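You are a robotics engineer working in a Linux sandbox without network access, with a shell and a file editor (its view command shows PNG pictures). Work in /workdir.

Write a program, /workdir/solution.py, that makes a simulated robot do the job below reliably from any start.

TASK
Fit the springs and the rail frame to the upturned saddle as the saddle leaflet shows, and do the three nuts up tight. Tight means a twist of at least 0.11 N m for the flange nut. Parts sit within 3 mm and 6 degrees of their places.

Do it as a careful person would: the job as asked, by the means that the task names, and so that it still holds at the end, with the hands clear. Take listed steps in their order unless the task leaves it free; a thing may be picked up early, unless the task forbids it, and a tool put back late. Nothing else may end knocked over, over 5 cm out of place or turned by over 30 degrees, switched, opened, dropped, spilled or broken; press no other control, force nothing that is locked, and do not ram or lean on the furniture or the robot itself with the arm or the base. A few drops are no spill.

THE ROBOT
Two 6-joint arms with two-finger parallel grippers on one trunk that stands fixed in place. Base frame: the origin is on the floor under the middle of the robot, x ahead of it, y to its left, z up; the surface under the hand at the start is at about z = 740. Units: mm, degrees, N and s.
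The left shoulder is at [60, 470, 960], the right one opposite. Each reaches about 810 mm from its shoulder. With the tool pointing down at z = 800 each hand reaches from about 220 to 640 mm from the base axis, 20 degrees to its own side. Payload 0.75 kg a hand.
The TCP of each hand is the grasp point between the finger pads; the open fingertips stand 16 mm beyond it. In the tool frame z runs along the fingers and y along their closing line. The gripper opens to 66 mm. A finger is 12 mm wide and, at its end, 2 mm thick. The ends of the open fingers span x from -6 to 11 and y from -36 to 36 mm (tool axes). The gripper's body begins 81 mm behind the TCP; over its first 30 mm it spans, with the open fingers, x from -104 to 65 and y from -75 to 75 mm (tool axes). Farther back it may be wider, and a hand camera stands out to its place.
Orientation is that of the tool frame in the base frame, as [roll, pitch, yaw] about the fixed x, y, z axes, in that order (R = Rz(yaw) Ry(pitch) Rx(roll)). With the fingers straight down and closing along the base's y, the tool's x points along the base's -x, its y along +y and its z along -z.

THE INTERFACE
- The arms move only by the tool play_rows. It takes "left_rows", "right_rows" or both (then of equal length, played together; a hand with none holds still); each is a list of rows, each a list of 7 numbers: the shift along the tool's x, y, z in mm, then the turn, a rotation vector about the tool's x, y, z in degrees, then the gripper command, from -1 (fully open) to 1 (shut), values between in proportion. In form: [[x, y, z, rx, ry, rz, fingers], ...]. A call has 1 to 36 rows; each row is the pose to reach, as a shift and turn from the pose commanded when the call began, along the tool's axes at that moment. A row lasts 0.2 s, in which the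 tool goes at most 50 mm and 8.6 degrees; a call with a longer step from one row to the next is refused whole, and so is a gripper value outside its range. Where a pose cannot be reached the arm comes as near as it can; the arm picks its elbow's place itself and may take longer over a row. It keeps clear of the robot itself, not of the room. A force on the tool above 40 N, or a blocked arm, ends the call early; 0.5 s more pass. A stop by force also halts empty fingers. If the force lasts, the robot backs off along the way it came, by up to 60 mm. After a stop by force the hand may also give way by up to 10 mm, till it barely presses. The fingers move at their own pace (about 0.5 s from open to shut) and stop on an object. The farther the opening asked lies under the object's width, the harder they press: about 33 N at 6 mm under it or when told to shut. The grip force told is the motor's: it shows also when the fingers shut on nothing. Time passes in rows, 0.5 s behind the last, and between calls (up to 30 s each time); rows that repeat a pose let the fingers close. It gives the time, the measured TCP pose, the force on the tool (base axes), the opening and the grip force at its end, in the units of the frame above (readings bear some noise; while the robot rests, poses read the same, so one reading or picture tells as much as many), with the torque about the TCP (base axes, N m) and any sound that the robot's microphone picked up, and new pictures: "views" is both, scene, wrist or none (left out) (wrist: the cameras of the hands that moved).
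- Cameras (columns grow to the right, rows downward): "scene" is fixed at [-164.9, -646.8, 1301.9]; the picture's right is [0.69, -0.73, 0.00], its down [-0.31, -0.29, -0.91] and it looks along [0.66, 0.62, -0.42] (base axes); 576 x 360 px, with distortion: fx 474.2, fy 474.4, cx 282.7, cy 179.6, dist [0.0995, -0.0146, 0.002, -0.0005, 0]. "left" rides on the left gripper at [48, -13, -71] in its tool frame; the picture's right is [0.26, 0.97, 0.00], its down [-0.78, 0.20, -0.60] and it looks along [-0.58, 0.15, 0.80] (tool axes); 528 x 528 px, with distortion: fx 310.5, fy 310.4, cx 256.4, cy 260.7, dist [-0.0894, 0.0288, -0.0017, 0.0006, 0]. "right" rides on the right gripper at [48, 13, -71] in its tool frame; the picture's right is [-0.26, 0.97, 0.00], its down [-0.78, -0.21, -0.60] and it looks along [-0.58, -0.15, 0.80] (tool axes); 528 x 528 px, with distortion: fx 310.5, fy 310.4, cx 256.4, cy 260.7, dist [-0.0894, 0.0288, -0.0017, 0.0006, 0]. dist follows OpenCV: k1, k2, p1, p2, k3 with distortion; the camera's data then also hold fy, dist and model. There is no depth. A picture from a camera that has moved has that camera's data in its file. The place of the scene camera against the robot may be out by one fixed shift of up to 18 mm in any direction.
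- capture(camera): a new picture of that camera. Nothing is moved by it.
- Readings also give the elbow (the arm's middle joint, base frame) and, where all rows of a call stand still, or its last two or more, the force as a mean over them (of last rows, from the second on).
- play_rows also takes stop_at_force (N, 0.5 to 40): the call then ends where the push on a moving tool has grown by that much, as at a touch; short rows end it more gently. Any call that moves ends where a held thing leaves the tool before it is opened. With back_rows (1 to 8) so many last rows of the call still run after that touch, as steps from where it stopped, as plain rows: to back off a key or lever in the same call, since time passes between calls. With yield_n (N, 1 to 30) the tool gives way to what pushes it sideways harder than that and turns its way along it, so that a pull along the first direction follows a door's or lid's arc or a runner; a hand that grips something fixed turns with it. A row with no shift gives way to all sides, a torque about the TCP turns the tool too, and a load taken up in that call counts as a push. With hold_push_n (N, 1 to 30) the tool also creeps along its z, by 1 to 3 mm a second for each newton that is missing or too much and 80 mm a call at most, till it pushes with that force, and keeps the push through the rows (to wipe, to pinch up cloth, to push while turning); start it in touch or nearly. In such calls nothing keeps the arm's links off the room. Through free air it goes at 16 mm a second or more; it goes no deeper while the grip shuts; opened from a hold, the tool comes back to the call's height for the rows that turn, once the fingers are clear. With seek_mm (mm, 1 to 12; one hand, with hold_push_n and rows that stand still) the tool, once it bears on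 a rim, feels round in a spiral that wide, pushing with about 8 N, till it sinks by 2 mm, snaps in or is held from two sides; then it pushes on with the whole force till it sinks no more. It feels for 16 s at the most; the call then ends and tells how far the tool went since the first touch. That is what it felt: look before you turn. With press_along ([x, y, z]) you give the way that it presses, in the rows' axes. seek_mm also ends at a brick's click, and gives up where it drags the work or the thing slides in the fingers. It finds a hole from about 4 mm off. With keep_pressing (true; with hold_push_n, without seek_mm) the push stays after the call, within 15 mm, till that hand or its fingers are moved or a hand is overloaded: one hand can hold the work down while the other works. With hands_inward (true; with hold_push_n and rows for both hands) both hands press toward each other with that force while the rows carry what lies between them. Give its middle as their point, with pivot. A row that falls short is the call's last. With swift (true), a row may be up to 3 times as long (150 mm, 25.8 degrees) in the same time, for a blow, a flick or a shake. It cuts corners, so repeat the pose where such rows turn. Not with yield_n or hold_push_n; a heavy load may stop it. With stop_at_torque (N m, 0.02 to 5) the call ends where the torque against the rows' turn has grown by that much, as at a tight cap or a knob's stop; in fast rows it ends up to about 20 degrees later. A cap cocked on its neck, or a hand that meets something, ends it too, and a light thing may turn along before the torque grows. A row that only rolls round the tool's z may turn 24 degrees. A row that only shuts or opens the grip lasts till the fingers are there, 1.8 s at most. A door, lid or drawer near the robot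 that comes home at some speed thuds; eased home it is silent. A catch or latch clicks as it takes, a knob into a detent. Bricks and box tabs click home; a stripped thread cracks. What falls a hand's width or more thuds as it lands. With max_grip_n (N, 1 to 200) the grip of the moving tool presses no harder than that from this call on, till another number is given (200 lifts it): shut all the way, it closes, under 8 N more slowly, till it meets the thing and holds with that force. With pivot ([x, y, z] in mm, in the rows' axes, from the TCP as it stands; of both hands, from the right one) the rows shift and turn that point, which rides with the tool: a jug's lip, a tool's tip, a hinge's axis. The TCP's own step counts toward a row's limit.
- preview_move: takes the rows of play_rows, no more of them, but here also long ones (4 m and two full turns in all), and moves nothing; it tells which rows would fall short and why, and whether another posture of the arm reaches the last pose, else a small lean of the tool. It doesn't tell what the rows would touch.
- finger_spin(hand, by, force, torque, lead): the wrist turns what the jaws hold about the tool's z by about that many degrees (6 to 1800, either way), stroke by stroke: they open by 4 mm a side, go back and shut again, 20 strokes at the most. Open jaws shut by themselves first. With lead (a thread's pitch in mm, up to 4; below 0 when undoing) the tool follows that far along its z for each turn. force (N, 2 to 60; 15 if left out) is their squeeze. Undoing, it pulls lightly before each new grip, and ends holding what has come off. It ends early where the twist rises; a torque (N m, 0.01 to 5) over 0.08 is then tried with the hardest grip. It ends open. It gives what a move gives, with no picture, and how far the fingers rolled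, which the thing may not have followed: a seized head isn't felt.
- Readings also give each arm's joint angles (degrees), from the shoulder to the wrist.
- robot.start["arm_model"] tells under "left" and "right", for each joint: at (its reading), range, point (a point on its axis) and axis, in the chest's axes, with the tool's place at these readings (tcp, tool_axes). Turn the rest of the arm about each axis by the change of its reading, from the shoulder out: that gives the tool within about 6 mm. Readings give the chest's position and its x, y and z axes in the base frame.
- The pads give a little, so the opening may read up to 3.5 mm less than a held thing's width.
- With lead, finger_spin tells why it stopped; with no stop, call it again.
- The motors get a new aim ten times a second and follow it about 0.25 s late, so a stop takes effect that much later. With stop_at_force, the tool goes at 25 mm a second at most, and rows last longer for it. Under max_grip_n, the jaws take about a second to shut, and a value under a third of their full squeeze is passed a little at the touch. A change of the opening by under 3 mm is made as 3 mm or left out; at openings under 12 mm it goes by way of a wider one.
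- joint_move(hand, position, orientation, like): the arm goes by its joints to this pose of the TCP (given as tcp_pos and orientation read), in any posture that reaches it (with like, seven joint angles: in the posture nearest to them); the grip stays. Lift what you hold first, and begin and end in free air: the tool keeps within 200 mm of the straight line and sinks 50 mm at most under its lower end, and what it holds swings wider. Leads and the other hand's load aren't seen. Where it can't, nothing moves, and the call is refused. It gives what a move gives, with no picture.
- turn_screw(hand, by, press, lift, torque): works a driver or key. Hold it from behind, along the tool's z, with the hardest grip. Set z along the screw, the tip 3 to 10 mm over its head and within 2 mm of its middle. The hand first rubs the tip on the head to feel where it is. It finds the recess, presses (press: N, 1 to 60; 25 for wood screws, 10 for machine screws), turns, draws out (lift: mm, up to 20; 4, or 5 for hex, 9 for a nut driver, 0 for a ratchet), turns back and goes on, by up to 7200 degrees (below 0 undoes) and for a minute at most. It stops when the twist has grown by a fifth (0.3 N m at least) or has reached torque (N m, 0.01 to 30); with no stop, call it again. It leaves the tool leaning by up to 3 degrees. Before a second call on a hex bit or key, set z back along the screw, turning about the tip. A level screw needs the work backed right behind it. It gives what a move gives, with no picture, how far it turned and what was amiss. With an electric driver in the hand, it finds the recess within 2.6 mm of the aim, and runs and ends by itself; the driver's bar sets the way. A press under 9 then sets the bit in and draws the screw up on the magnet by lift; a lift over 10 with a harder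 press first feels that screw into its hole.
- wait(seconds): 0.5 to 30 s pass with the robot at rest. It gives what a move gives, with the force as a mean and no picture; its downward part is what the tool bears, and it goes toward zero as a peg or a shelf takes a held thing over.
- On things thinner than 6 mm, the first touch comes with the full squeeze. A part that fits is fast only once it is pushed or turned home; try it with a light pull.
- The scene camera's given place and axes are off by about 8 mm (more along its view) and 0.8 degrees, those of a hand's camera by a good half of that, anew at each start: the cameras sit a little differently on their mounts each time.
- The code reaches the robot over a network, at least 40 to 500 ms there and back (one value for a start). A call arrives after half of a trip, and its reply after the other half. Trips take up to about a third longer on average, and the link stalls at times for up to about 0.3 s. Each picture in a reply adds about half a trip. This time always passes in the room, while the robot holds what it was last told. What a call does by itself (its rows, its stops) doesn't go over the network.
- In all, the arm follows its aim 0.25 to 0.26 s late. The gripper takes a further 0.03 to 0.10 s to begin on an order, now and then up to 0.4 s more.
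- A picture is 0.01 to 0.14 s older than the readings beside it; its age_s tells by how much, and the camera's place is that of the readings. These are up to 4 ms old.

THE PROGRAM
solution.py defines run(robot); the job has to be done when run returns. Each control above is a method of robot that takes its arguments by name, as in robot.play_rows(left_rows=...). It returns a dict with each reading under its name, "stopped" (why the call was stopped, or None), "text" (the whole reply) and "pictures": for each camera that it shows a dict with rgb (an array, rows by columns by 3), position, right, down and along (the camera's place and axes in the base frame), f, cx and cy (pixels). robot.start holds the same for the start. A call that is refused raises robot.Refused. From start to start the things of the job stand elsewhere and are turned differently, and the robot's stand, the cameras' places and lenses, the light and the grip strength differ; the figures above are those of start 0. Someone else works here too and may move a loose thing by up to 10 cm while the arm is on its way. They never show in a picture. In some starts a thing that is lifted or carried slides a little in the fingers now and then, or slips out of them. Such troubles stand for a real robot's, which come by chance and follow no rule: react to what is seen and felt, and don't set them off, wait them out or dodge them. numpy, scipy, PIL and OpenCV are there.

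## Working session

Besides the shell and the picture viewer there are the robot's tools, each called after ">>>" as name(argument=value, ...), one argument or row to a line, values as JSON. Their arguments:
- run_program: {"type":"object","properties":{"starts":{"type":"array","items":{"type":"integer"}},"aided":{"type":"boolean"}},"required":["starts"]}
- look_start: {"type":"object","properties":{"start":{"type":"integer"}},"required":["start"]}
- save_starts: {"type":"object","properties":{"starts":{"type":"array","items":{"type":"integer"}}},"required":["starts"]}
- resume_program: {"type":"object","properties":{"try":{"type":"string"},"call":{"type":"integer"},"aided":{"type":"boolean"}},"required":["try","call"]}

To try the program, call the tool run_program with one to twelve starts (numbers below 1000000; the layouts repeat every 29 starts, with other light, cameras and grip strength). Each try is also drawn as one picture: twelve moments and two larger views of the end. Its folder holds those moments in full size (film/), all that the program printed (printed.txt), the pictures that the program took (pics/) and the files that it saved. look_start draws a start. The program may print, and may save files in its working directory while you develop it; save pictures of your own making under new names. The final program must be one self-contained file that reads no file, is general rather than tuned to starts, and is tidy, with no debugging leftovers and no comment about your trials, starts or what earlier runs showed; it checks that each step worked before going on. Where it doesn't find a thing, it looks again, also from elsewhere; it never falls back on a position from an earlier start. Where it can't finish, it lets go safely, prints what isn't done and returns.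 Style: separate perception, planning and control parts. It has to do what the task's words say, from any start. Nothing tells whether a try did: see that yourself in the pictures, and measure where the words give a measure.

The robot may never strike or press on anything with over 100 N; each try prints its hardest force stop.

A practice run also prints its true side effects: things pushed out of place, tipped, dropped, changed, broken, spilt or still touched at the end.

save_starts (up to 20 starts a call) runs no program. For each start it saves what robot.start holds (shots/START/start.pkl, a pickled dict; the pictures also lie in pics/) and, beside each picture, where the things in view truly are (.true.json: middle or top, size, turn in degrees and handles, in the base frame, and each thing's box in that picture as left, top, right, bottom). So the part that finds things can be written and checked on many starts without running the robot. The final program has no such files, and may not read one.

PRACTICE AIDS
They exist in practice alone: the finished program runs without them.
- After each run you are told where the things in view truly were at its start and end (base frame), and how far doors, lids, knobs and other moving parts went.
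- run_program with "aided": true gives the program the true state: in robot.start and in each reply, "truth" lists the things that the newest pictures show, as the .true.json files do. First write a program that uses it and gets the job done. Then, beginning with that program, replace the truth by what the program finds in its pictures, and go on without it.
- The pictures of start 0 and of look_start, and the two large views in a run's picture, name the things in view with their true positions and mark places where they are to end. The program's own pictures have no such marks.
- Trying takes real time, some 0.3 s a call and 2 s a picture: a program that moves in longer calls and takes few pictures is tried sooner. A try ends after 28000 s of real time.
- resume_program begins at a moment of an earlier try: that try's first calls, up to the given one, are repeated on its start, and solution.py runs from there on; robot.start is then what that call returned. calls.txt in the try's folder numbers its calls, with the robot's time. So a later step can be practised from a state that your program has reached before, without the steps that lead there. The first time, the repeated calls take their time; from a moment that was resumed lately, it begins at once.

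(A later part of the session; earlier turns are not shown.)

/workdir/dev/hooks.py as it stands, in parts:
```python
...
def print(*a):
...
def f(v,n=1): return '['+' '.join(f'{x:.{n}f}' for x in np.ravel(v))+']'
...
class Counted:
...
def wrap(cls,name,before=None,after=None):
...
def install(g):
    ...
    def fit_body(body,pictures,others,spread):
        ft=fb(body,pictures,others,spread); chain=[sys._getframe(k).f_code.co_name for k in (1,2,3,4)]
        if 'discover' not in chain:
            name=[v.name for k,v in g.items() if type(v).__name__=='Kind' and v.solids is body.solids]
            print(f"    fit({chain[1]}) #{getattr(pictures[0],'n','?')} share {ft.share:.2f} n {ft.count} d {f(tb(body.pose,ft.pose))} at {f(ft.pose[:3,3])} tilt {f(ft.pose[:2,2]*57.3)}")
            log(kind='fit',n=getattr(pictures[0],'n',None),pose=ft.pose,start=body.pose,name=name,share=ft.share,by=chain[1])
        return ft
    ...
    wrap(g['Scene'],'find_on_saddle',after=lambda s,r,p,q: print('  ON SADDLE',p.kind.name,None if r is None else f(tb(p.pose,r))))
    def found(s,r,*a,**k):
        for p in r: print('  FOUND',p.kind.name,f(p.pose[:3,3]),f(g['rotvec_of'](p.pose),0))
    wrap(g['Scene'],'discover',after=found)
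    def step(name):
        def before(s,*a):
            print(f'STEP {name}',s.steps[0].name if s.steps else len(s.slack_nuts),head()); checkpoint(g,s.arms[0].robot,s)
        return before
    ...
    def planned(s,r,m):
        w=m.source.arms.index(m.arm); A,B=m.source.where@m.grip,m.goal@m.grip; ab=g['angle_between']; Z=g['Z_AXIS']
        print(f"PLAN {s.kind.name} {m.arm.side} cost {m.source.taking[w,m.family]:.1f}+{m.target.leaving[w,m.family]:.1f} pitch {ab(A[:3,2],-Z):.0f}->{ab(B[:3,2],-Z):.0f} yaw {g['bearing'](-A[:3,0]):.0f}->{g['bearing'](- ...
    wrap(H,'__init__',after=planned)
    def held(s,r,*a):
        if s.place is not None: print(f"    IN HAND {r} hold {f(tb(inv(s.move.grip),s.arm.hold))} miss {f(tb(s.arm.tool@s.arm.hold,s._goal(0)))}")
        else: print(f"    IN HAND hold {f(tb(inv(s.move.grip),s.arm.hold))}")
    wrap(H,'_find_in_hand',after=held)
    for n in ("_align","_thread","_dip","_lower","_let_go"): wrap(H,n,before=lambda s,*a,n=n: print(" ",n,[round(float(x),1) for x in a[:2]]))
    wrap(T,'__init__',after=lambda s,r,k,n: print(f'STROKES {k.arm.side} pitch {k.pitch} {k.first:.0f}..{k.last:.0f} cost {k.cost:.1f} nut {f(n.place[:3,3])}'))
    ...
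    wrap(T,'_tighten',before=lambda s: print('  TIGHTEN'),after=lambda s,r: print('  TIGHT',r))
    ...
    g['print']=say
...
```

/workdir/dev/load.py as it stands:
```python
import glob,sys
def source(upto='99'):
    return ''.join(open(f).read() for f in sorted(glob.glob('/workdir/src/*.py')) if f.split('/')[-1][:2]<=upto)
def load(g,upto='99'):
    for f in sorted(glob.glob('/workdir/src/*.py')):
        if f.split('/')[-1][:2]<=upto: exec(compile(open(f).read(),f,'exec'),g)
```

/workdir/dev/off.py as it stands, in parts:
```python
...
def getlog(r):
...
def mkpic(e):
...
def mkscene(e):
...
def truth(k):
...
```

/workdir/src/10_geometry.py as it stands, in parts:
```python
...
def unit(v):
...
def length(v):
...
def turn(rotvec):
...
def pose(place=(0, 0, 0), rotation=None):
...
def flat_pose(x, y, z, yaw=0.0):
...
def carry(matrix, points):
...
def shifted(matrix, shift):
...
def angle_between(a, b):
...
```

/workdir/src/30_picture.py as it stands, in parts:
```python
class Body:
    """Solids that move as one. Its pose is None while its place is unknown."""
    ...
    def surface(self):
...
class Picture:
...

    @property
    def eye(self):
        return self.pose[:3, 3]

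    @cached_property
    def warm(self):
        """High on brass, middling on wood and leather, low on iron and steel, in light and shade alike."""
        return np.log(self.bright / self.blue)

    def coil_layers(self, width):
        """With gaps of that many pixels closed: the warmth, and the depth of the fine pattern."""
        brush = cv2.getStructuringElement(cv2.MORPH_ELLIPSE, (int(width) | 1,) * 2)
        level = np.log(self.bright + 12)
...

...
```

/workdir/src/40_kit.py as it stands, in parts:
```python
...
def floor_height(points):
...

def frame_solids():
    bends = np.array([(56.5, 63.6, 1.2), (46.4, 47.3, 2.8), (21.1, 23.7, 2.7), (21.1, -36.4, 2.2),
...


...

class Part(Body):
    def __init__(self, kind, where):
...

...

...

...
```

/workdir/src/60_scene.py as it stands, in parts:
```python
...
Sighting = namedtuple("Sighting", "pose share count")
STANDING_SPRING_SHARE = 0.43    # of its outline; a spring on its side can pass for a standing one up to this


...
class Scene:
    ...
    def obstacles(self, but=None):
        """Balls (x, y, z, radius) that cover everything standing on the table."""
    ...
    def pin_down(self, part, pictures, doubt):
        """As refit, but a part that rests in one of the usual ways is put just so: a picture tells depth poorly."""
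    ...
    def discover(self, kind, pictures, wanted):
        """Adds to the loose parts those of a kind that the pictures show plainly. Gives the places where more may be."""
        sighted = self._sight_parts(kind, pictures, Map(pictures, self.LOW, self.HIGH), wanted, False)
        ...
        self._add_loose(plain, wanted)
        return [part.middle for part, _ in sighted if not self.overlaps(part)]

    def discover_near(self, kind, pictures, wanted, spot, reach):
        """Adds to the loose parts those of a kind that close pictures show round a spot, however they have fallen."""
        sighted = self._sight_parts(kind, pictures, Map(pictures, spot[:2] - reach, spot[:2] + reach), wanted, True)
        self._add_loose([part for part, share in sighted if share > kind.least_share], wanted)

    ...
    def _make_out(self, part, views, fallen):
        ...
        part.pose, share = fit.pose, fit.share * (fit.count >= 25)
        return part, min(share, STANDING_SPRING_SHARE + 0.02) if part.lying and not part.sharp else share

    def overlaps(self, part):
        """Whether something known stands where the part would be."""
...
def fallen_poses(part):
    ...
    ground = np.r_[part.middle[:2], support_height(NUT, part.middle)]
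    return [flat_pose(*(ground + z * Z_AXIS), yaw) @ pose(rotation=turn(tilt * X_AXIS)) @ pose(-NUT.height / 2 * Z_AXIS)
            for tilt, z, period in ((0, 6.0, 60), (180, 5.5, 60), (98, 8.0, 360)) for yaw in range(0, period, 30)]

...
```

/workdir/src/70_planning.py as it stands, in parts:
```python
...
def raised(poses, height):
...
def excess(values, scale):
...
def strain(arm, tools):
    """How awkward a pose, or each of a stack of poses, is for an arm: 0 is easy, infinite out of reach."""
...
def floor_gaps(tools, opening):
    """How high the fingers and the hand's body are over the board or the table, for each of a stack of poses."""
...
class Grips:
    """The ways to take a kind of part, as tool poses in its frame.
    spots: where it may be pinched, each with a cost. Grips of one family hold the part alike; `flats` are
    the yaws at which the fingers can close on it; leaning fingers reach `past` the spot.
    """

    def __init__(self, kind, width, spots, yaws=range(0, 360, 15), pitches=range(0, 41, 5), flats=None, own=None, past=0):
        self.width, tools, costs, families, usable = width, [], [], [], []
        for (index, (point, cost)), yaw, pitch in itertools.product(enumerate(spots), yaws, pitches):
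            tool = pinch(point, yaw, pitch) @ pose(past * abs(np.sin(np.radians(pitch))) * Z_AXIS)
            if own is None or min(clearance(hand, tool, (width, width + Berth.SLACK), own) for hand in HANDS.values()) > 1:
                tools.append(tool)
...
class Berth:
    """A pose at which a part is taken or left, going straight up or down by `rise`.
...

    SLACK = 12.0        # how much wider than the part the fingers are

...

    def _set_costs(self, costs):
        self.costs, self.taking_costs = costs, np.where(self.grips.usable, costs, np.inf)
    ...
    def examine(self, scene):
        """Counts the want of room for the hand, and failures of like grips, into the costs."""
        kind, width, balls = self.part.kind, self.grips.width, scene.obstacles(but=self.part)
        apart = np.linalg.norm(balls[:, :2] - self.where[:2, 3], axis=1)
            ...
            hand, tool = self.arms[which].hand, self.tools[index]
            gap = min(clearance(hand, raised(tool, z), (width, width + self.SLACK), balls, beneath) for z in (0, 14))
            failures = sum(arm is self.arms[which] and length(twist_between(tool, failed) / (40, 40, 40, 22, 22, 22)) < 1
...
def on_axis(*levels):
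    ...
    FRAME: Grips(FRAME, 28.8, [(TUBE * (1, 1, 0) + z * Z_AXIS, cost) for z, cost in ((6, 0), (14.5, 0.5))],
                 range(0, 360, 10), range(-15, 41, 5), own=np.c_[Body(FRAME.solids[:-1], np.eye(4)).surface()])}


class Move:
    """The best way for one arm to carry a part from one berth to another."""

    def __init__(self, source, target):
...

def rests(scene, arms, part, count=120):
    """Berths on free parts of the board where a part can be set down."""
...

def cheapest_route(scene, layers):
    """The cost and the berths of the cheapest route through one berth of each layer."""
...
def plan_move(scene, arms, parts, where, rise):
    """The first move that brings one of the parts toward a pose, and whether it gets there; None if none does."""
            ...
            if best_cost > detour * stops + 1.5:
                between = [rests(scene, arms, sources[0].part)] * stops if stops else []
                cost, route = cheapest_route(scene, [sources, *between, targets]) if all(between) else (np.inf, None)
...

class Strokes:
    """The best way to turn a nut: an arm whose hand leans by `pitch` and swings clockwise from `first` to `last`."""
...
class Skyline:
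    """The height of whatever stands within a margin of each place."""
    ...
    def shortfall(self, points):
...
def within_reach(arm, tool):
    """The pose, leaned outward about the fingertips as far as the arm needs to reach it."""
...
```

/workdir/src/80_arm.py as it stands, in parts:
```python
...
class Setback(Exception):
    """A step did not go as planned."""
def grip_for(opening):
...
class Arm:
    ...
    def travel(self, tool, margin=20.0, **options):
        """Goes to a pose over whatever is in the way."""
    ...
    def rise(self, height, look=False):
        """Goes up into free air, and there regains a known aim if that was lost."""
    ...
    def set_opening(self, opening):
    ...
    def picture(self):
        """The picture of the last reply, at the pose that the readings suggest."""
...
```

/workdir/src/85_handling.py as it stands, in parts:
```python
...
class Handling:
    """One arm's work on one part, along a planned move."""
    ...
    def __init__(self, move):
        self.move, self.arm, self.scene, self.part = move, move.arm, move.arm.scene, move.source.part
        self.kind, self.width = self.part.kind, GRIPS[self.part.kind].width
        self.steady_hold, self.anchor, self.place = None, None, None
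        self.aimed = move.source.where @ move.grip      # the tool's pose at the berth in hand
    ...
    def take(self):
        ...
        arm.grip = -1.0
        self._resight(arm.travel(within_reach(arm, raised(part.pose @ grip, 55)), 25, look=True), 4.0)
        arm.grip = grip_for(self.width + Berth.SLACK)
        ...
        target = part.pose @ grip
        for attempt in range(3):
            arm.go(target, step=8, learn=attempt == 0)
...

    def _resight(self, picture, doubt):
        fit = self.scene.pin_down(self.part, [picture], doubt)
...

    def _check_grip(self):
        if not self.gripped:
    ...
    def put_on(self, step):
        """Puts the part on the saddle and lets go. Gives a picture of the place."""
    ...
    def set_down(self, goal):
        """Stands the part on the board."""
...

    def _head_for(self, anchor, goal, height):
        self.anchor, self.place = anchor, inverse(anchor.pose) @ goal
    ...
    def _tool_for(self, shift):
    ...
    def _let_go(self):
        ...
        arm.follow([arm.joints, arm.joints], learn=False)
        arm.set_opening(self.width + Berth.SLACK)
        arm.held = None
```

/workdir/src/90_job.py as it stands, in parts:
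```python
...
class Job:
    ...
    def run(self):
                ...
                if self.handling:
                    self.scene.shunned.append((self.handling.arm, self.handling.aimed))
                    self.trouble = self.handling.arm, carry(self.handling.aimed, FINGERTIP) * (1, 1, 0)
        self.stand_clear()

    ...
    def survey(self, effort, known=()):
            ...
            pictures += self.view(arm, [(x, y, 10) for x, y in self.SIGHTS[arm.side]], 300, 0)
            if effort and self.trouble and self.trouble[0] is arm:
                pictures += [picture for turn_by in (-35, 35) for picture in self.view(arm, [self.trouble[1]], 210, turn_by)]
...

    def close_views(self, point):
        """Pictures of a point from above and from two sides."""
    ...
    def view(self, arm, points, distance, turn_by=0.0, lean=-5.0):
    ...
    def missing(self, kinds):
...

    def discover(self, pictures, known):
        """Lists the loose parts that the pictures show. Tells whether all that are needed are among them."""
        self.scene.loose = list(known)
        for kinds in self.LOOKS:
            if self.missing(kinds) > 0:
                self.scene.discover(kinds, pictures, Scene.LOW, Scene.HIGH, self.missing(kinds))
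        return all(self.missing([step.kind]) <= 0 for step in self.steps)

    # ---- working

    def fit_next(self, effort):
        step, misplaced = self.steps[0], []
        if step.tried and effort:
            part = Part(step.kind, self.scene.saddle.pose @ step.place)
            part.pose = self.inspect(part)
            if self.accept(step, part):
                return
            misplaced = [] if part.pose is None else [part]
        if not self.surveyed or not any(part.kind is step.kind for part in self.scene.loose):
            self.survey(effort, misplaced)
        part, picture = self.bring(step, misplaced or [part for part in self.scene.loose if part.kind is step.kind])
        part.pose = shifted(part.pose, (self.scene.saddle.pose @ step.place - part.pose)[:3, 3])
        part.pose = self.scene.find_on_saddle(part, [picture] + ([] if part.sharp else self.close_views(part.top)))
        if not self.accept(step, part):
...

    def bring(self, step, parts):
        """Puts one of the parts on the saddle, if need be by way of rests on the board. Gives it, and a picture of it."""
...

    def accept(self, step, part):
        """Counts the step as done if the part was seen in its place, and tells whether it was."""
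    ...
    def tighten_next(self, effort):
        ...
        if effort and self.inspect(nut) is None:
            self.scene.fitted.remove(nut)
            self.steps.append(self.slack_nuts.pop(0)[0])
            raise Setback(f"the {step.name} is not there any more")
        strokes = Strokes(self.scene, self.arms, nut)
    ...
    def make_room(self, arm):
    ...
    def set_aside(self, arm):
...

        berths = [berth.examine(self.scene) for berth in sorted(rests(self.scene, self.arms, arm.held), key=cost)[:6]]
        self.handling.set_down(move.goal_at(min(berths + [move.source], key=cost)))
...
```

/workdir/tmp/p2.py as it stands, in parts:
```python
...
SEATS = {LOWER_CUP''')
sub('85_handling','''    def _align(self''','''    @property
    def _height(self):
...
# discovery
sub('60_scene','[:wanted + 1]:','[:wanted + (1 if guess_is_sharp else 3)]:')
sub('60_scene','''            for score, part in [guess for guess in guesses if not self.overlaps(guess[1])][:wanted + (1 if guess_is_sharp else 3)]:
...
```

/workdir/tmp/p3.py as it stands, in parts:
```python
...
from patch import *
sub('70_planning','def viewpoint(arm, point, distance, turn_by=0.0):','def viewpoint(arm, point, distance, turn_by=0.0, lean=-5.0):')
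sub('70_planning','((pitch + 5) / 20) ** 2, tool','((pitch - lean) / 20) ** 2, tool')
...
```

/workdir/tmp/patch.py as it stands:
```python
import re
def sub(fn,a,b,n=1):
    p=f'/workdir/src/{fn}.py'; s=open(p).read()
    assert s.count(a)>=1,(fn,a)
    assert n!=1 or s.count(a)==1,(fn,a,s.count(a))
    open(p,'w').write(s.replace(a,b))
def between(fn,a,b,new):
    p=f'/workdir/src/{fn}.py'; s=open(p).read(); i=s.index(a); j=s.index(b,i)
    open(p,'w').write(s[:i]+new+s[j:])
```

```bash
cd /workdir; (cd dev; python3 t_plan.py $(seq 0 14) > ../tmp/plan_old1.txt & python3 t_plan.py $(seq 15 28) > ../tmp/plan_old2.txt; wait); python3 - <<'E'
import sys; sys.path.insert(0,'tmp')
from patch import *
# --- kit
sub('40_kit','''    @property
    def seated(self):''','''    @property
    def upright(self):
        """Whether it lies the right way up; a spring always does."""
        return self.pose[2, 2] > 0.7 or not self.sharp

    @property
    def least_share(self):
        """Of its outline that has to be seen; less where iron lies on iron."""
        return self.kind.least_share - 0.1 * (self.solids[0].look == IRON and floor_height(self.middle) == PLATE_TOP)

    @property
    def seated(self):''')
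sub('40_kit','''class Part(Body):''','''def tilted(kind, middle, tilt, yaw):
    """The pose of a part with its middle at a point, tilted about a level axis that has that yaw."""
    return flat_pose(*middle, yaw) @ pose(rotation=turn(tilt * X_AXIS)) @ pose(-kind.height / 2 * Z_AXIS)


class Part(Body):''')
sub('60_scene','''    return [flat_pose(*(ground + z * Z_AXIS), yaw) @ pose(rotation=turn(tilt * X_AXIS)) @ pose(-NUT.height / 2 * Z_AXIS)
''','''    return [tilted(NUT, ground + z * Z_AXIS, tilt, yaw)
''')
sub('60_scene','if share > kind.least_share], wanted)','if share > part.least_share], wanted)')
# --- planning
sub('70_planning','''    the yaws at which the fingers can close on it; leaning fingers reach `past` the spot.
    """

    def __init__(self, kind, width, spots, yaws=range(0, 360, 15), pitches=range(0, 41, 5), flats=None, own=None, past=0):
        self.width, tools, costs, families, usable = width, [], [], [], []
''','''    the yaws at which the fingers can close on it; leaning fingers reach `past` the spot.
    """

    def __init__(self, kind, width, spots, yaws=range(0, 360, 15), pitches=range(0, 41, 5), flats=None, own=None, past=0):
        self.width, self.opening = width, width + (18 if kind.evidence == "coil" else 12)
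        tools, costs, families, usable = [], [], [], []
''')
sub('70_planning','(width, width + Berth.SLACK), own)','(width, self.opening), own)')
between('70_planning','    SLACK = 12.0','    def _set_costs','''    def __init__(self, arms, part, where, rise=40.0, grips=None):
        self.arms, self.part, self.where, self.grips = arms, part, where, grips or GRIPS[part.kind]
        self.tools, self.examined = where @ self.grips.tools, False
        fingers, body = floor_gaps(self.tools, self.grips.opening)
        low = np.where((body > 4) & (fingers > -1), excess(14 - body, 5), np.inf)
        askew = excess(np.abs(self.tools[:, 2, 1]) - 0.15, 0.12)        # one finger higher than the other
        self._set_costs(np.array([strain(arm, self.tools) + strain(arm, raised(self.tools, rise)) for arm in arms])
                        + low + askew + self.grips.costs / 2)

''')
sub('70_planning','''        kind, width, balls = self.part.kind, self.grips.width, scene.obstacles(but=self.part)''','''        kind, openings, balls = self.part.kind, (self.grips.width, self.grips.opening), scene.obstacles(but=self.part)''')
sub('70_planning','(width, width + self.SLACK), balls, beneath)','openings, balls, beneath)')
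sub('70_planning','''own=np.c_[Body(FRAME.solids[:-1], np.eye(4)).surface()])}
''','''own=np.c_[Body(FRAME.solids[:-1], np.eye(4)).surface()])}
TIPPING_GRIPS = {
    LOWER_CUP: Grips(LOWER_CUP, 42, on_axis((-3.5, 0), (0.4, 2)), pitches=(-40, -35)),
    UPPER_CUP: Grips(UPPER_CUP, 42, on_axis((2, 0)), pitches=(-40, -35)),
    NUT: Grips(NUT, 18, on_axis((-3.3, 0)), range(0, 360, 10), (55, 60, 65, 70, 140, 145, 150), past=6.5)}
''')
between('70_planning','def rests(','def cheapest_route','''def free_poses(scene, part, attitudes, margin, count):
    """Some poses, with these attitudes, at which the part has nothing but the board beneath it and around it."""
    skyline, outline = Skyline(scene.obstacles(but=part), margin), part.at(np.eye(4)).surface()[0][::3]

    def free(where):
        points = carry(where, outline)
        return (np.all(np.abs(points[:, :2]) < BOARD_HALF + 4 - margin) and not floor_height(points).any()
                and skyline.shortfall(points * (1, 1, 0)) <= margin)

    poses = [shifted(attitude, (x, y, 0)) for attitude in attitudes for x in range(-132, 133, 12) for y in range(-340, 341, 17)]
    shuffled = (poses[index] for index in np.random.default_rng(0).permutation(len(poses)))
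    return itertools.islice(filter(free, shuffled), count)


def rests(scene, source):
    """Berths on free parts of the board where the part from a berth can be set down."""
    part, kind = source.part, source.part.kind
    yaws = range(0, kind.period, 20) if kind.period > 60 else [0]
    groups = [[flat_pose(0, 0, 0, yaw) @ (FRAME_LYING if kind is FRAME else np.eye(4)) for yaw in yaws]]
    if part.lying and not part.sharp:
        groups.append([tilted(kind, (0, 0, kind.radius), 90, yaw) for yaw in range(0, 360, 30)])
    return [Berth(source.arms, part, where, grips=source.grips)
            for attitudes in groups for where in free_poses(scene, part, attitudes, 8.0, 120)]


''')
sub('70_planning','[rests(scene, arms, sources[0].part)]','[rests(scene, sources[0])]')
sub('70_planning','''class Strokes:''','''def plan_tipping(scene, arms, parts):
    """The best move to turn one of the parts over; None if there is none.

    A hand that leans back pinches its flange, swings forward as far as the board allows and lets it go aslant.
    """
    best_cost, best = np.inf, None
    for part in parts:
        tilt, height = (max(angle_between(part.pose[:3, 2], Z_AXIS) - 88, 10), 16) if part.kind is NUT else (112, 40)
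        attitudes = [tilted(part.kind, (0, 0, height), tilt, yaw) for yaw in range(0, 360, 20)]
        source, *targets = [Berth(arms, part, where, grips=TIPPING_GRIPS[part.kind])
                            for where in [part.pose, *free_poses(scene, part, attitudes, 20.0, 300)]]
        cost, route = cheapest_route(scene, [[source.examine(scene)], targets]) if targets else (np.inf, None)
        if cost + 3 * part.seated < best_cost:
            best_cost, best = cost + 3 * part.seated, Move(*route)
    return best


class Strokes:''')
# --- handling
sub('85_handling','''        self.kind, self.width = self.part.kind, GRIPS[self.part.kind].width
''','''        self.kind, self.grips = self.part.kind, move.source.grips
''')
between('85_handling','        self._resight(arm.travel(within_reach','        for attempt in range(3):','''        self._resight(arm.travel(within_reach(arm, self._before_grip(55)), 25, look=True), 4.0)
        arm.grip = grip_for(self.grips.opening)
        cover = part.surface()[0][:, 2].max() - carry(part.pose @ grip, FINGERTIP)[2]
        self._resight(arm.go(self._before_grip(np.clip(cover + 5, 10, 18)), step=15, look=True), 1.5, close=True)
        target = part.pose @ grip
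''')
between('85_handling','    def _resight','    def _check_grip','''    def _before_grip(self, distance):
        """The tool that far from its grip: along the part's own axis if it stands, even aslant, else straight above."""
        way = self.part.pose[:3, 2] if self.part.pose[2, 2] > 0.7 else Z_AXIS
        return shifted(self.part.pose @ self.move.grip, distance * way)

    def _resight(self, picture, doubt, close=False):
        fit = self.scene.pin_down(self.part, [picture], doubt)
        standing_spring = not self.part.sharp and not self.part.lying
        if fit.share < (STANDING_SPRING_SHARE - 0.1 * close if standing_spring else self.part.least_share):
            raise Setback(f"the {self.kind.name} is not where it was")
        if self.part.sharp or standing_spring or unit(fit.pose[:3, 3] - picture.eye)[2] < -0.75:
            self.part.pose = fit.pose

    @property
    def gripped(self):
        return self.arm.held is self.part and -4.5 < self.arm.opening - self.grips.width < 3.0

''')
sub('85_handling','arm.set_opening(self.width + Berth.SLACK)','arm.set_opening(self.grips.opening)')
sub('85_handling','''    def _head_for(self''','''    def tip_out(self):
        """Lets the part go aslant just over the board, so that it falls on its other side."""
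        self._head_for(self.scene.board, self.move.goal, 30)
        self.arm.go(self._tool_for(0), step=10)
        self._let_go()
        self.arm.rise(45)

    def _head_for(self''')
# --- job
sub('90_job','''                    self.scene.shunned.append((self.handling.arm, self.handling.aimed))
                    self.trouble = self.handling.arm, carry(self.handling.aimed, FINGERTIP) * (1, 1, 0)
''','''                    arm, aimed = self.handling.arm, self.handling.aimed
                    self.scene.shunned.append((arm, aimed))
                    self.trouble = on_floor(arm.tip if arm.held else carry(aimed, FINGERTIP))
''')
sub('40_kit','''def frame_solids''','''def on_floor(point):
    return np.r_[point[:2], max(floor_height(point), -BOARD_THICKNESS)]


def frame_solids''')
between('90_job','            if effort and self.trouble and','    def close_views','''        self.scene.loose = list(known)
        self.list_parts(pictures, [self.trouble] if effort and self.trouble is not None else [])
        for arm, sign in zip(self.arms, (1, -1)):
            if any(self.missing(kinds) > 0 for kinds in self.LOOKS):
                self.make_room(arm)
                sights = [(x, y, 10) for x, y in self.CLOSE_SIGHTS if sign * y > 0]
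                pictures = pictures[-14:] + self.view(arm, sights, 230, (30, -30, 0)[effort % 3])
                self.list_parts(pictures, [])
        self.surveyed = True

    def list_parts(self, pictures, troubles):
        """Lists the needed parts that the pictures show plainly; for the rest, looks closely wherever they may be."""
        pictures += [picture for spot in troubles for picture in self.close_views(spot)]
        for kinds in self.LOOKS:
            leads = self.scene.discover(kinds[0], pictures, self.missing(kinds)) if self.missing(kinds) > 0 else []
            for spot, reach in [(spot, 110) for spot in troubles] + [(spot, 45) for spot in leads[:self.missing(kinds) + 1]]:
                if self.missing(kinds) > 0:
                    pictures += self.close_views(spot) if reach < 110 else []
                    self.scene.discover_near(kinds[0], pictures, self.missing(kinds), spot, reach)

''')
between('90_job','    def discover(self, pictures','    # ---- working','')
sub('90_job','''misplaced or [part for part in self.scene.loose if part.kind is step.kind])''','''misplaced or self.parts_for(step))''')
between('90_job','    def bring(self','    def accept','''    def parts_for(self, step):
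        """The loose parts that will do for a step; if none lies the right way up, one is turned over."""
        kinds = next(kinds for kinds in self.LOOKS if step.kind in kinds)
        for _ in range(4):
            parts = [part for part in self.scene.loose if part.kind is step.kind and part.upright]
            spares = [part for part in self.scene.loose
                      if part.kind is step.kind or (part.kind in kinds and self.missing([part.kind]) < 0)]
            if parts:
                return parts
            move = plan_tipping(self.scene, self.arms, [part for part in spares if part.kind in TIPPING_GRIPS])
            if move is None:
                break
            self.take(move).tip_out()
            spot = on_floor(move.goal[:3, 3])
            self.scene.discover_near(kinds[0], self.close_views(spot), 1, spot, 70)
        raise Setback(f"no {step.kind.name} is found that can be put the right way up")

    def bring(self, step, parts):
        """Puts one of the parts on the saddle, if need be by way of rests on the board. Gives it, and a picture of it."""
        for _ in range(4):
            place = raised(self.scene.saddle.pose @ step.place, step.drop)
            plan = plan_move(self.scene, self.arms, parts, place, step.gates[0] + 12)
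            if plan is None:
                break
            move, direct = plan
            handling = self.take(move)
            if direct:
                return handling.part, handling.put_on(step)
            handling.set_down(move.goal)
        raise Setback(f"the {step.kind.name} cannot be brought to its place")

    def take(self, move):
        self.make_room(move.arm)
        self.handling = Handling(move)
        self.handling.take()
        return self.handling

''')
sub('90_job','rests(self.scene, self.arms, arm.held)','rests(self.scene, move.source)')
E
cd dev;  python3 t_plan.py $(seq 0 14) > ../tmp/plan_new1.txt & python3 t_plan.py $(seq 15 28) > ../tmp/plan_new2.txt; wait; cd ../tmp; python3 - <<'E'
o=open('plan_old1.txt').readlines()+open('plan_old2.txt').readlines(); n=open('plan_new1.txt').readlines()+open('plan_new2.txt').readlines()
for a,b in zip(o,n):
    A=a.split('] ')[1].split(' | ')[:12]; B=b.split('] ')[1].split(' | ')[:12]
    print(a.split()[0],[(i,x,y) for i,(x,y) in enumerate(zip(A,B)) if x!=y])
E
```

```text
0 []
1 [(7, 'r0.2p0', 'r0.4p0')]
2 [(6, 'l0.1p0>r0.8p10', 'l0.1p5>r1.1p20')]
3 []
4 []
5 [(7, 'r0.6p12>r3.9p35', 'r0.7p12>r3.9p35')]
6 [(6, 'l0.2p0>r0.8p10', 'l0.1p5>r1.1p20'), (7, 'r0.7p0', 'r0.9p0')]
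7 []
8 [(7, 'r3.2p15', 'r3.4p15')]
9 []
10 [(7, 'r1.0p0', 'r1.3p0')]
11 []
12 [(7, 'r0.3p0', 'r0.4p0')]
13 [(7, 'r1.5p0', 'r1.7p0')]
14 [(2, 'l2.8p30', 'l3.0p30')]
15 [(6, 'l2.9p35', 'l3.1p35')]
16 [(7, 'r0.6p5', 'r0.8p5')]
17 []
18 []
19 [(7, 'r1.2p0', 'r1.3p0')]
20 [(6, 'l0.0p0>r0.8p10', 'l0.0p0>r1.1p20')]
21 [(6, 'l0.0p0>r0.2p0', 'l0.0p0>r0.2p10')]
22 [(7, 'r0.6p0', 'r0.9p0')]
23 [(6, 'l0.2p10>r0.2p5', 'l0.2p10>r0.3p5')]
24 []
25 [(6, 'l3.7p55>r0.0p0', 'l3.8p55>r0.0p0')]
26 [(7, 'r0.1p0', 'r0.2p0')]
27 [(7, 'r0.2p10', 'r0.3p10')]
28 []
```

```bash
cd /workdir; python3 - <<'E'
import sys; sys.path.insert(0,'tmp')
from patch import *
between('90_job','        self.scene.loose = list(known)\n        self.list_parts','    def close_views','''        trouble = self.trouble if effort else None
        if trouble is not None:
            pictures += self.close_views(trouble)
        self.scene.loose = list(known)
        self.list_parts(pictures, trouble)
        for arm, sign in zip(self.arms, (1, -1)):
            if any(self.missing(kinds) > 0 for kinds in self.LOOKS):
                self.make_room(arm)
                sights = [(x, y, 10) for x, y in self.CLOSE_SIGHTS if sign * y > 0]
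                pictures = pictures[-14:] + self.view(arm, sights, 230, (30, -30, 0)[effort % 3])
                self.list_parts(pictures, None)
        self.surveyed = True

    def list_parts(self, pictures, trouble):
        """Lists the needed parts that the pictures show plainly; for the rest, looks closely wherever they may be."""
        scene = self.scene
        leads = {kinds: scene.discover(kinds[0], pictures, self.missing(kinds)) for kinds in self.LOOKS if self.missing(kinds) > 0}
        for kinds, guesses in leads.items():
            for guess in guesses[:self.missing(kinds) + 1]:
                if self.missing(kinds) > 0 and not scene.overlaps(guess):
                    pictures = pictures + self.close_views(guess.middle)
                    scene.discover_near(kinds[0], pictures, self.missing(kinds), guess.middle, 45)
            if self.missing(kinds) > 0 and trouble is not None:
                scene.discover_near(kinds[0], pictures, self.missing(kinds), trouble, 110)

''')
sub('60_scene','''that the pictures show plainly. Gives the places where more may be."""''','''that the pictures show plainly. Gives guesses at more."""''')
sub('60_scene','return [part.middle for part, _ in sighted if not self.overlaps(part)]','return [part for part, _ in sighted if not self.overlaps(part)]')
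sub('60_scene','STANDING_SPRING_SHARE = 0.43    # of its outline; a spring on its side can pass for a standing one up to this\n','')
sub('40_kit','''class Part(Body):
''','''class Part(Body):
    STANDING_SPRING_SHARE = 0.43    # of its outline; a spring on its side can pass for a standing one up to this

''')
sub('60_scene','min(share, STANDING_SPRING_SHARE + 0.02)','min(share, Part.STANDING_SPRING_SHARE + 0.02)')
sub('40_kit','''        return self.kind.least_share - 0.1 *''','''        if not self.sharp and not self.lying:
            return self.STANDING_SPRING_SHARE
        return self.kind.least_share - 0.1 *''')
sub('85_handling','''        if fit.share < (STANDING_SPRING_SHARE - 0.1 * close if standing_spring else self.part.least_share):''','''        if fit.share < self.part.least_share - 0.1 * (close and standing_spring):''')
sub('90_job','''            self.scene.fitted.remove(nut)
''','''            self.scene.fitted.remove(nut)
            self.trouble = on_floor(nut.middle)
''')
E
python3 - <<'E'
p='/workdir/dev/hooks.py'; s=open(p).read()
s=s.replace("if 'discover' not in chain:","if 'discover' not in chain and '_make_out' not in chain+[sys._getframe(5).f_code.co_name]:")
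a=s.index("    def found(s,r,*a,**k):"); b=s.index("    def step(name):")
s=s[:a]+'''    def sighted(s,r,kind,pictures,seen,wanted,fallen):
        print('  SIGHTED',kind.name,'near' if fallen else 'far',wanted,' '.join(f"{p.kind.name[0]}{f(p.middle,0)}t{g['angle_between'](p.pose[:3,2],g['Z_AXIS']):.0f}:{sh:.2f}" for p,sh in r[:wanted+3]))
    wrap(g['Scene'],'_sight_parts',after=sighted)
    def found(s,r,parts,wanted):
        for p in parts:
            if p in s.loose: print('  FOUND',p.kind.name,f(p.pose[:3,3]),f(g['rotvec_of'](p.pose),0))
    wrap(g['Scene'],'_add_loose',after=found)
'''+s[b:]
s=s.replace('for n in ("_align","_thread","_dip","_lower","_let_go")','for n in ("_align","_thread","_dip","_lower","_let_go","tip_out")')
open(p,'w').write(s)
E
cd dev; cat > t_disc4.py <<'E'
from off import *
for r in sys.argv[1:]:
    L=getlog(r); k=int(r.split('_')[1]); sees=[e for e in L if e['kind']=='see']
    qs=[mkpic(e) for e in sees if not e['parts']][:10]; T=truth(k); out=[]; t0=time.time()
    S=mkscene(qs[-1].e)
    for kinds,n in zip(Job.LOOKS,(1,2,4,1,1,3)):
        a=len(S.loose); leads=S.discover(kinds[0],qs,n); got=S.loose[a:]
        def err(p):
            c=carry(p.pose,(0,-10,-1)) if p.kind is FRAME else p.middle
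            nm,t,yaw,tilt=min(T,key=lambda t:length(t[1]-c)); e=length(c-t)
            return f'{e:.0f}'+('!' if (p.kind in (LOWER_CUP,UPPER_CUP) and (tilt>90)!=(p.kind is UPPER_CUP)) or kinds[0].name.split()[-1][:3] not in nm else '')
        out.append(kinds[0].name[:5]+' '+','.join(err(p) for p in got)+(' LEADS '+','.join(err(p) for p in leads[:n-len(got)+1]) if len(got)<n else ''))
    print(r,len(qs),' | '.join(out),'%.0fs'%(time.time()-t0),flush=True)
E
R=$(ls ../runs | grep -E "^02[679]_" | sed 's/start//'); python3 t_disc4.py $(echo $R | cut -d' ' -f1-13) > ../tmp/o1.txt & python3 t_disc4.py $(echo $R | cut -d' ' -f14-) > ../tmp/o2.txt; wait; cat ../tmp/o1.txt ../tmp/o2.txt
```

```text
027_171 10 rail   LEADS 2,44! | large 0,1 | lower 1,1,1,1 | cross 1 | nose  0 | flang 1,1 LEADS 1 14s
029_174 10 rail   LEADS 1,69 | large 1,1 | lower 1,1,1,1 | cross 1 | nose   LEADS 0,71! | flang 1,1,1 13s
029_175 10 rail   LEADS 1,77! | large 1,1 | lower 1,1,1,1 | cross 1 | nose   LEADS 67!,10 | flang 1,1,1 13s
029_176 10 rail   LEADS 2,2 | large 0,0 | lower 1,1,1,1 | cross 1 | nose  1 | flang 1,1,1 13s
029_178 10 rail   LEADS 2,25! | large 0,1 | lower 1,1,1,1 | cross 1 | nose   LEADS 0,10 | flang 1,1,1 13s
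029_179 10 rail   LEADS 3,72 | large 1 LEADS 3,14 | lower 1,1,2,1 | cross 1 | nose  1 | flang 1,1,1 13s
029_180 10 rail   LEADS 53,75! | large 1 LEADS 8,4 | lower 1,1,1,1 | cross 1 | nose  1 | flang 1,1,1 13s
029_181 10 rail   LEADS 2,50! | large 1 LEADS 2,14 | lower 1,1,1,1 | cross 1 | nose   LEADS 1,19 | flang 1,1,1 14s
029_184 10 rail   LEADS 2,64 | large 1 LEADS 2,13 | lower 1,1,1,1 | cross 1 | nose  1 | flang 1,1 LEADS 1 13s
029_186 10 rail   LEADS 1,23! | large 0 LEADS 1 | lower 1,1,1,1 | cross 1 | nose  1 | flang 1,1,1 13s
029_190 10 rail   LEADS 2,23! | large 2 LEADS 11,11 | lower 1,1,1,1 | cross 1 | nose  1 | flang 1,1 LEADS 2 13s
029_191 10 rail   LEADS 1,24! | large 0 LEADS 0,159! | lower 1,1,1,1 | cross 1 | nose  1 | flang 1,1,1 13s
029_196 10 rail   LEADS 1,72 | large  LEADS 1,0,14 | lower 1,1,1,1 | cross 1 | nose   LEADS 27,27 | flang 1,1,1 12sTraceback (most recent call last):
  File "/workdir/dev/t_disc4.py", line 3, in <module>
    L=getlog(r); k=int(r.split('_')[1]); sees=[e for e in L if e['kind']=='see']
  File "/workdir/dev/off.py", line 10, in getlog
    d=rundir(r); fh=open(d+'/log.pkl','rb'); out=[]
                    ~~~~^^^^^^^^^^^^^^^^^^^
FileNotFoundError: [Errno 2] No such file or directory: '/workdir/runs/026_start145/log.pkl'
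```

```bash
cd /workdir && wc -l src/*.py && ls dev tmp old runs | head -150
```

```text
   102 src/10_geometry.py
   217 src/20_solids.py
   251 src/30_picture.py
   324 src/40_kit.py
   132 src/50_kinematics.py
   378 src/60_scene.py
   367 src/70_planning.py
   255 src/80_arm.py
   191 src/85_handling.py
   145 src/87_nuts.py
   270 src/90_job.py
  2632 total
dev:
__pycache__
base.py
build.sh
click.py
dev_solution.py
draw.py
drops.py
droptest.py
err.py
fingerfit.py
geo.py
geofit.py
hooks.py
kin.py
load.py
off.py
ov.py
plot.py
sfm.py
sheet.py
springtest.py
t.sh
t_col.py
t_cup.py
t_cup2.py
t_detect.py
t_disc.py
t_disc2.py
t_disc3.py
t_disc4.py
t_fall.py
t_fing.py
t_fric.py
t_fric2.py
t_fric3.py
t_fric4.py
t_hand.py
t_hold.py
t_hold2.py
t_hold3.py
t_lay.py
t_lay2.py
t_leaf.py
t_mount2.py
t_mount3.py
t_mount4.py
t_mounts.py
t_nut.py
t_nutmodel.py
t_nuts.py
t_ortho.py
t_pick.py
t_plan.py
t_reach.py
t_refit.py
t_ring.py
t_seat.py
t_seat2.py
t_seat3.py
t_slide.py
t_slide2.py
t_slide3.py
t_slips.py
t_sp.py
t_spig.py
t_spring.py
t_thread.py
t_tight.py
t_z.py
t_zoomfit.py
verify.py
zv.py

old:
hooks_016.py
sol_011.py
sol_013.py
solution_026.py
src_016
src_020
src_022
src_023
src_027
src_029
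src_030pre
src_a

runs:
003_start9
004_start0
005_start0
006_start11
007_start0
007_start16
007_start3
007_start7
008_start0
009_start0
010_start0
011_start0
011_start9
012_start0
012_start9
013_start0
013_start9
014_start9
015_start9
016_start9
017_start5
018_start0
019_start0
020_start0
020_start1
020_start14
020_start21
020_start3
020_start7
021_start3
022_start1
022_start3
022_start39
022_start45
022_start51
022_start54
022_start60
022_start63
023_start62
023_start64
023_start65
023_start70
023_start75
023_start76
023_start79
023_start81
023_start82
023_start83
023_start85
023_start86
024_start100
024_start102
024_start106
024_start87
024_start88
024_start89
024_start91
024_start93
024_start95
024_start96
024_start98
```

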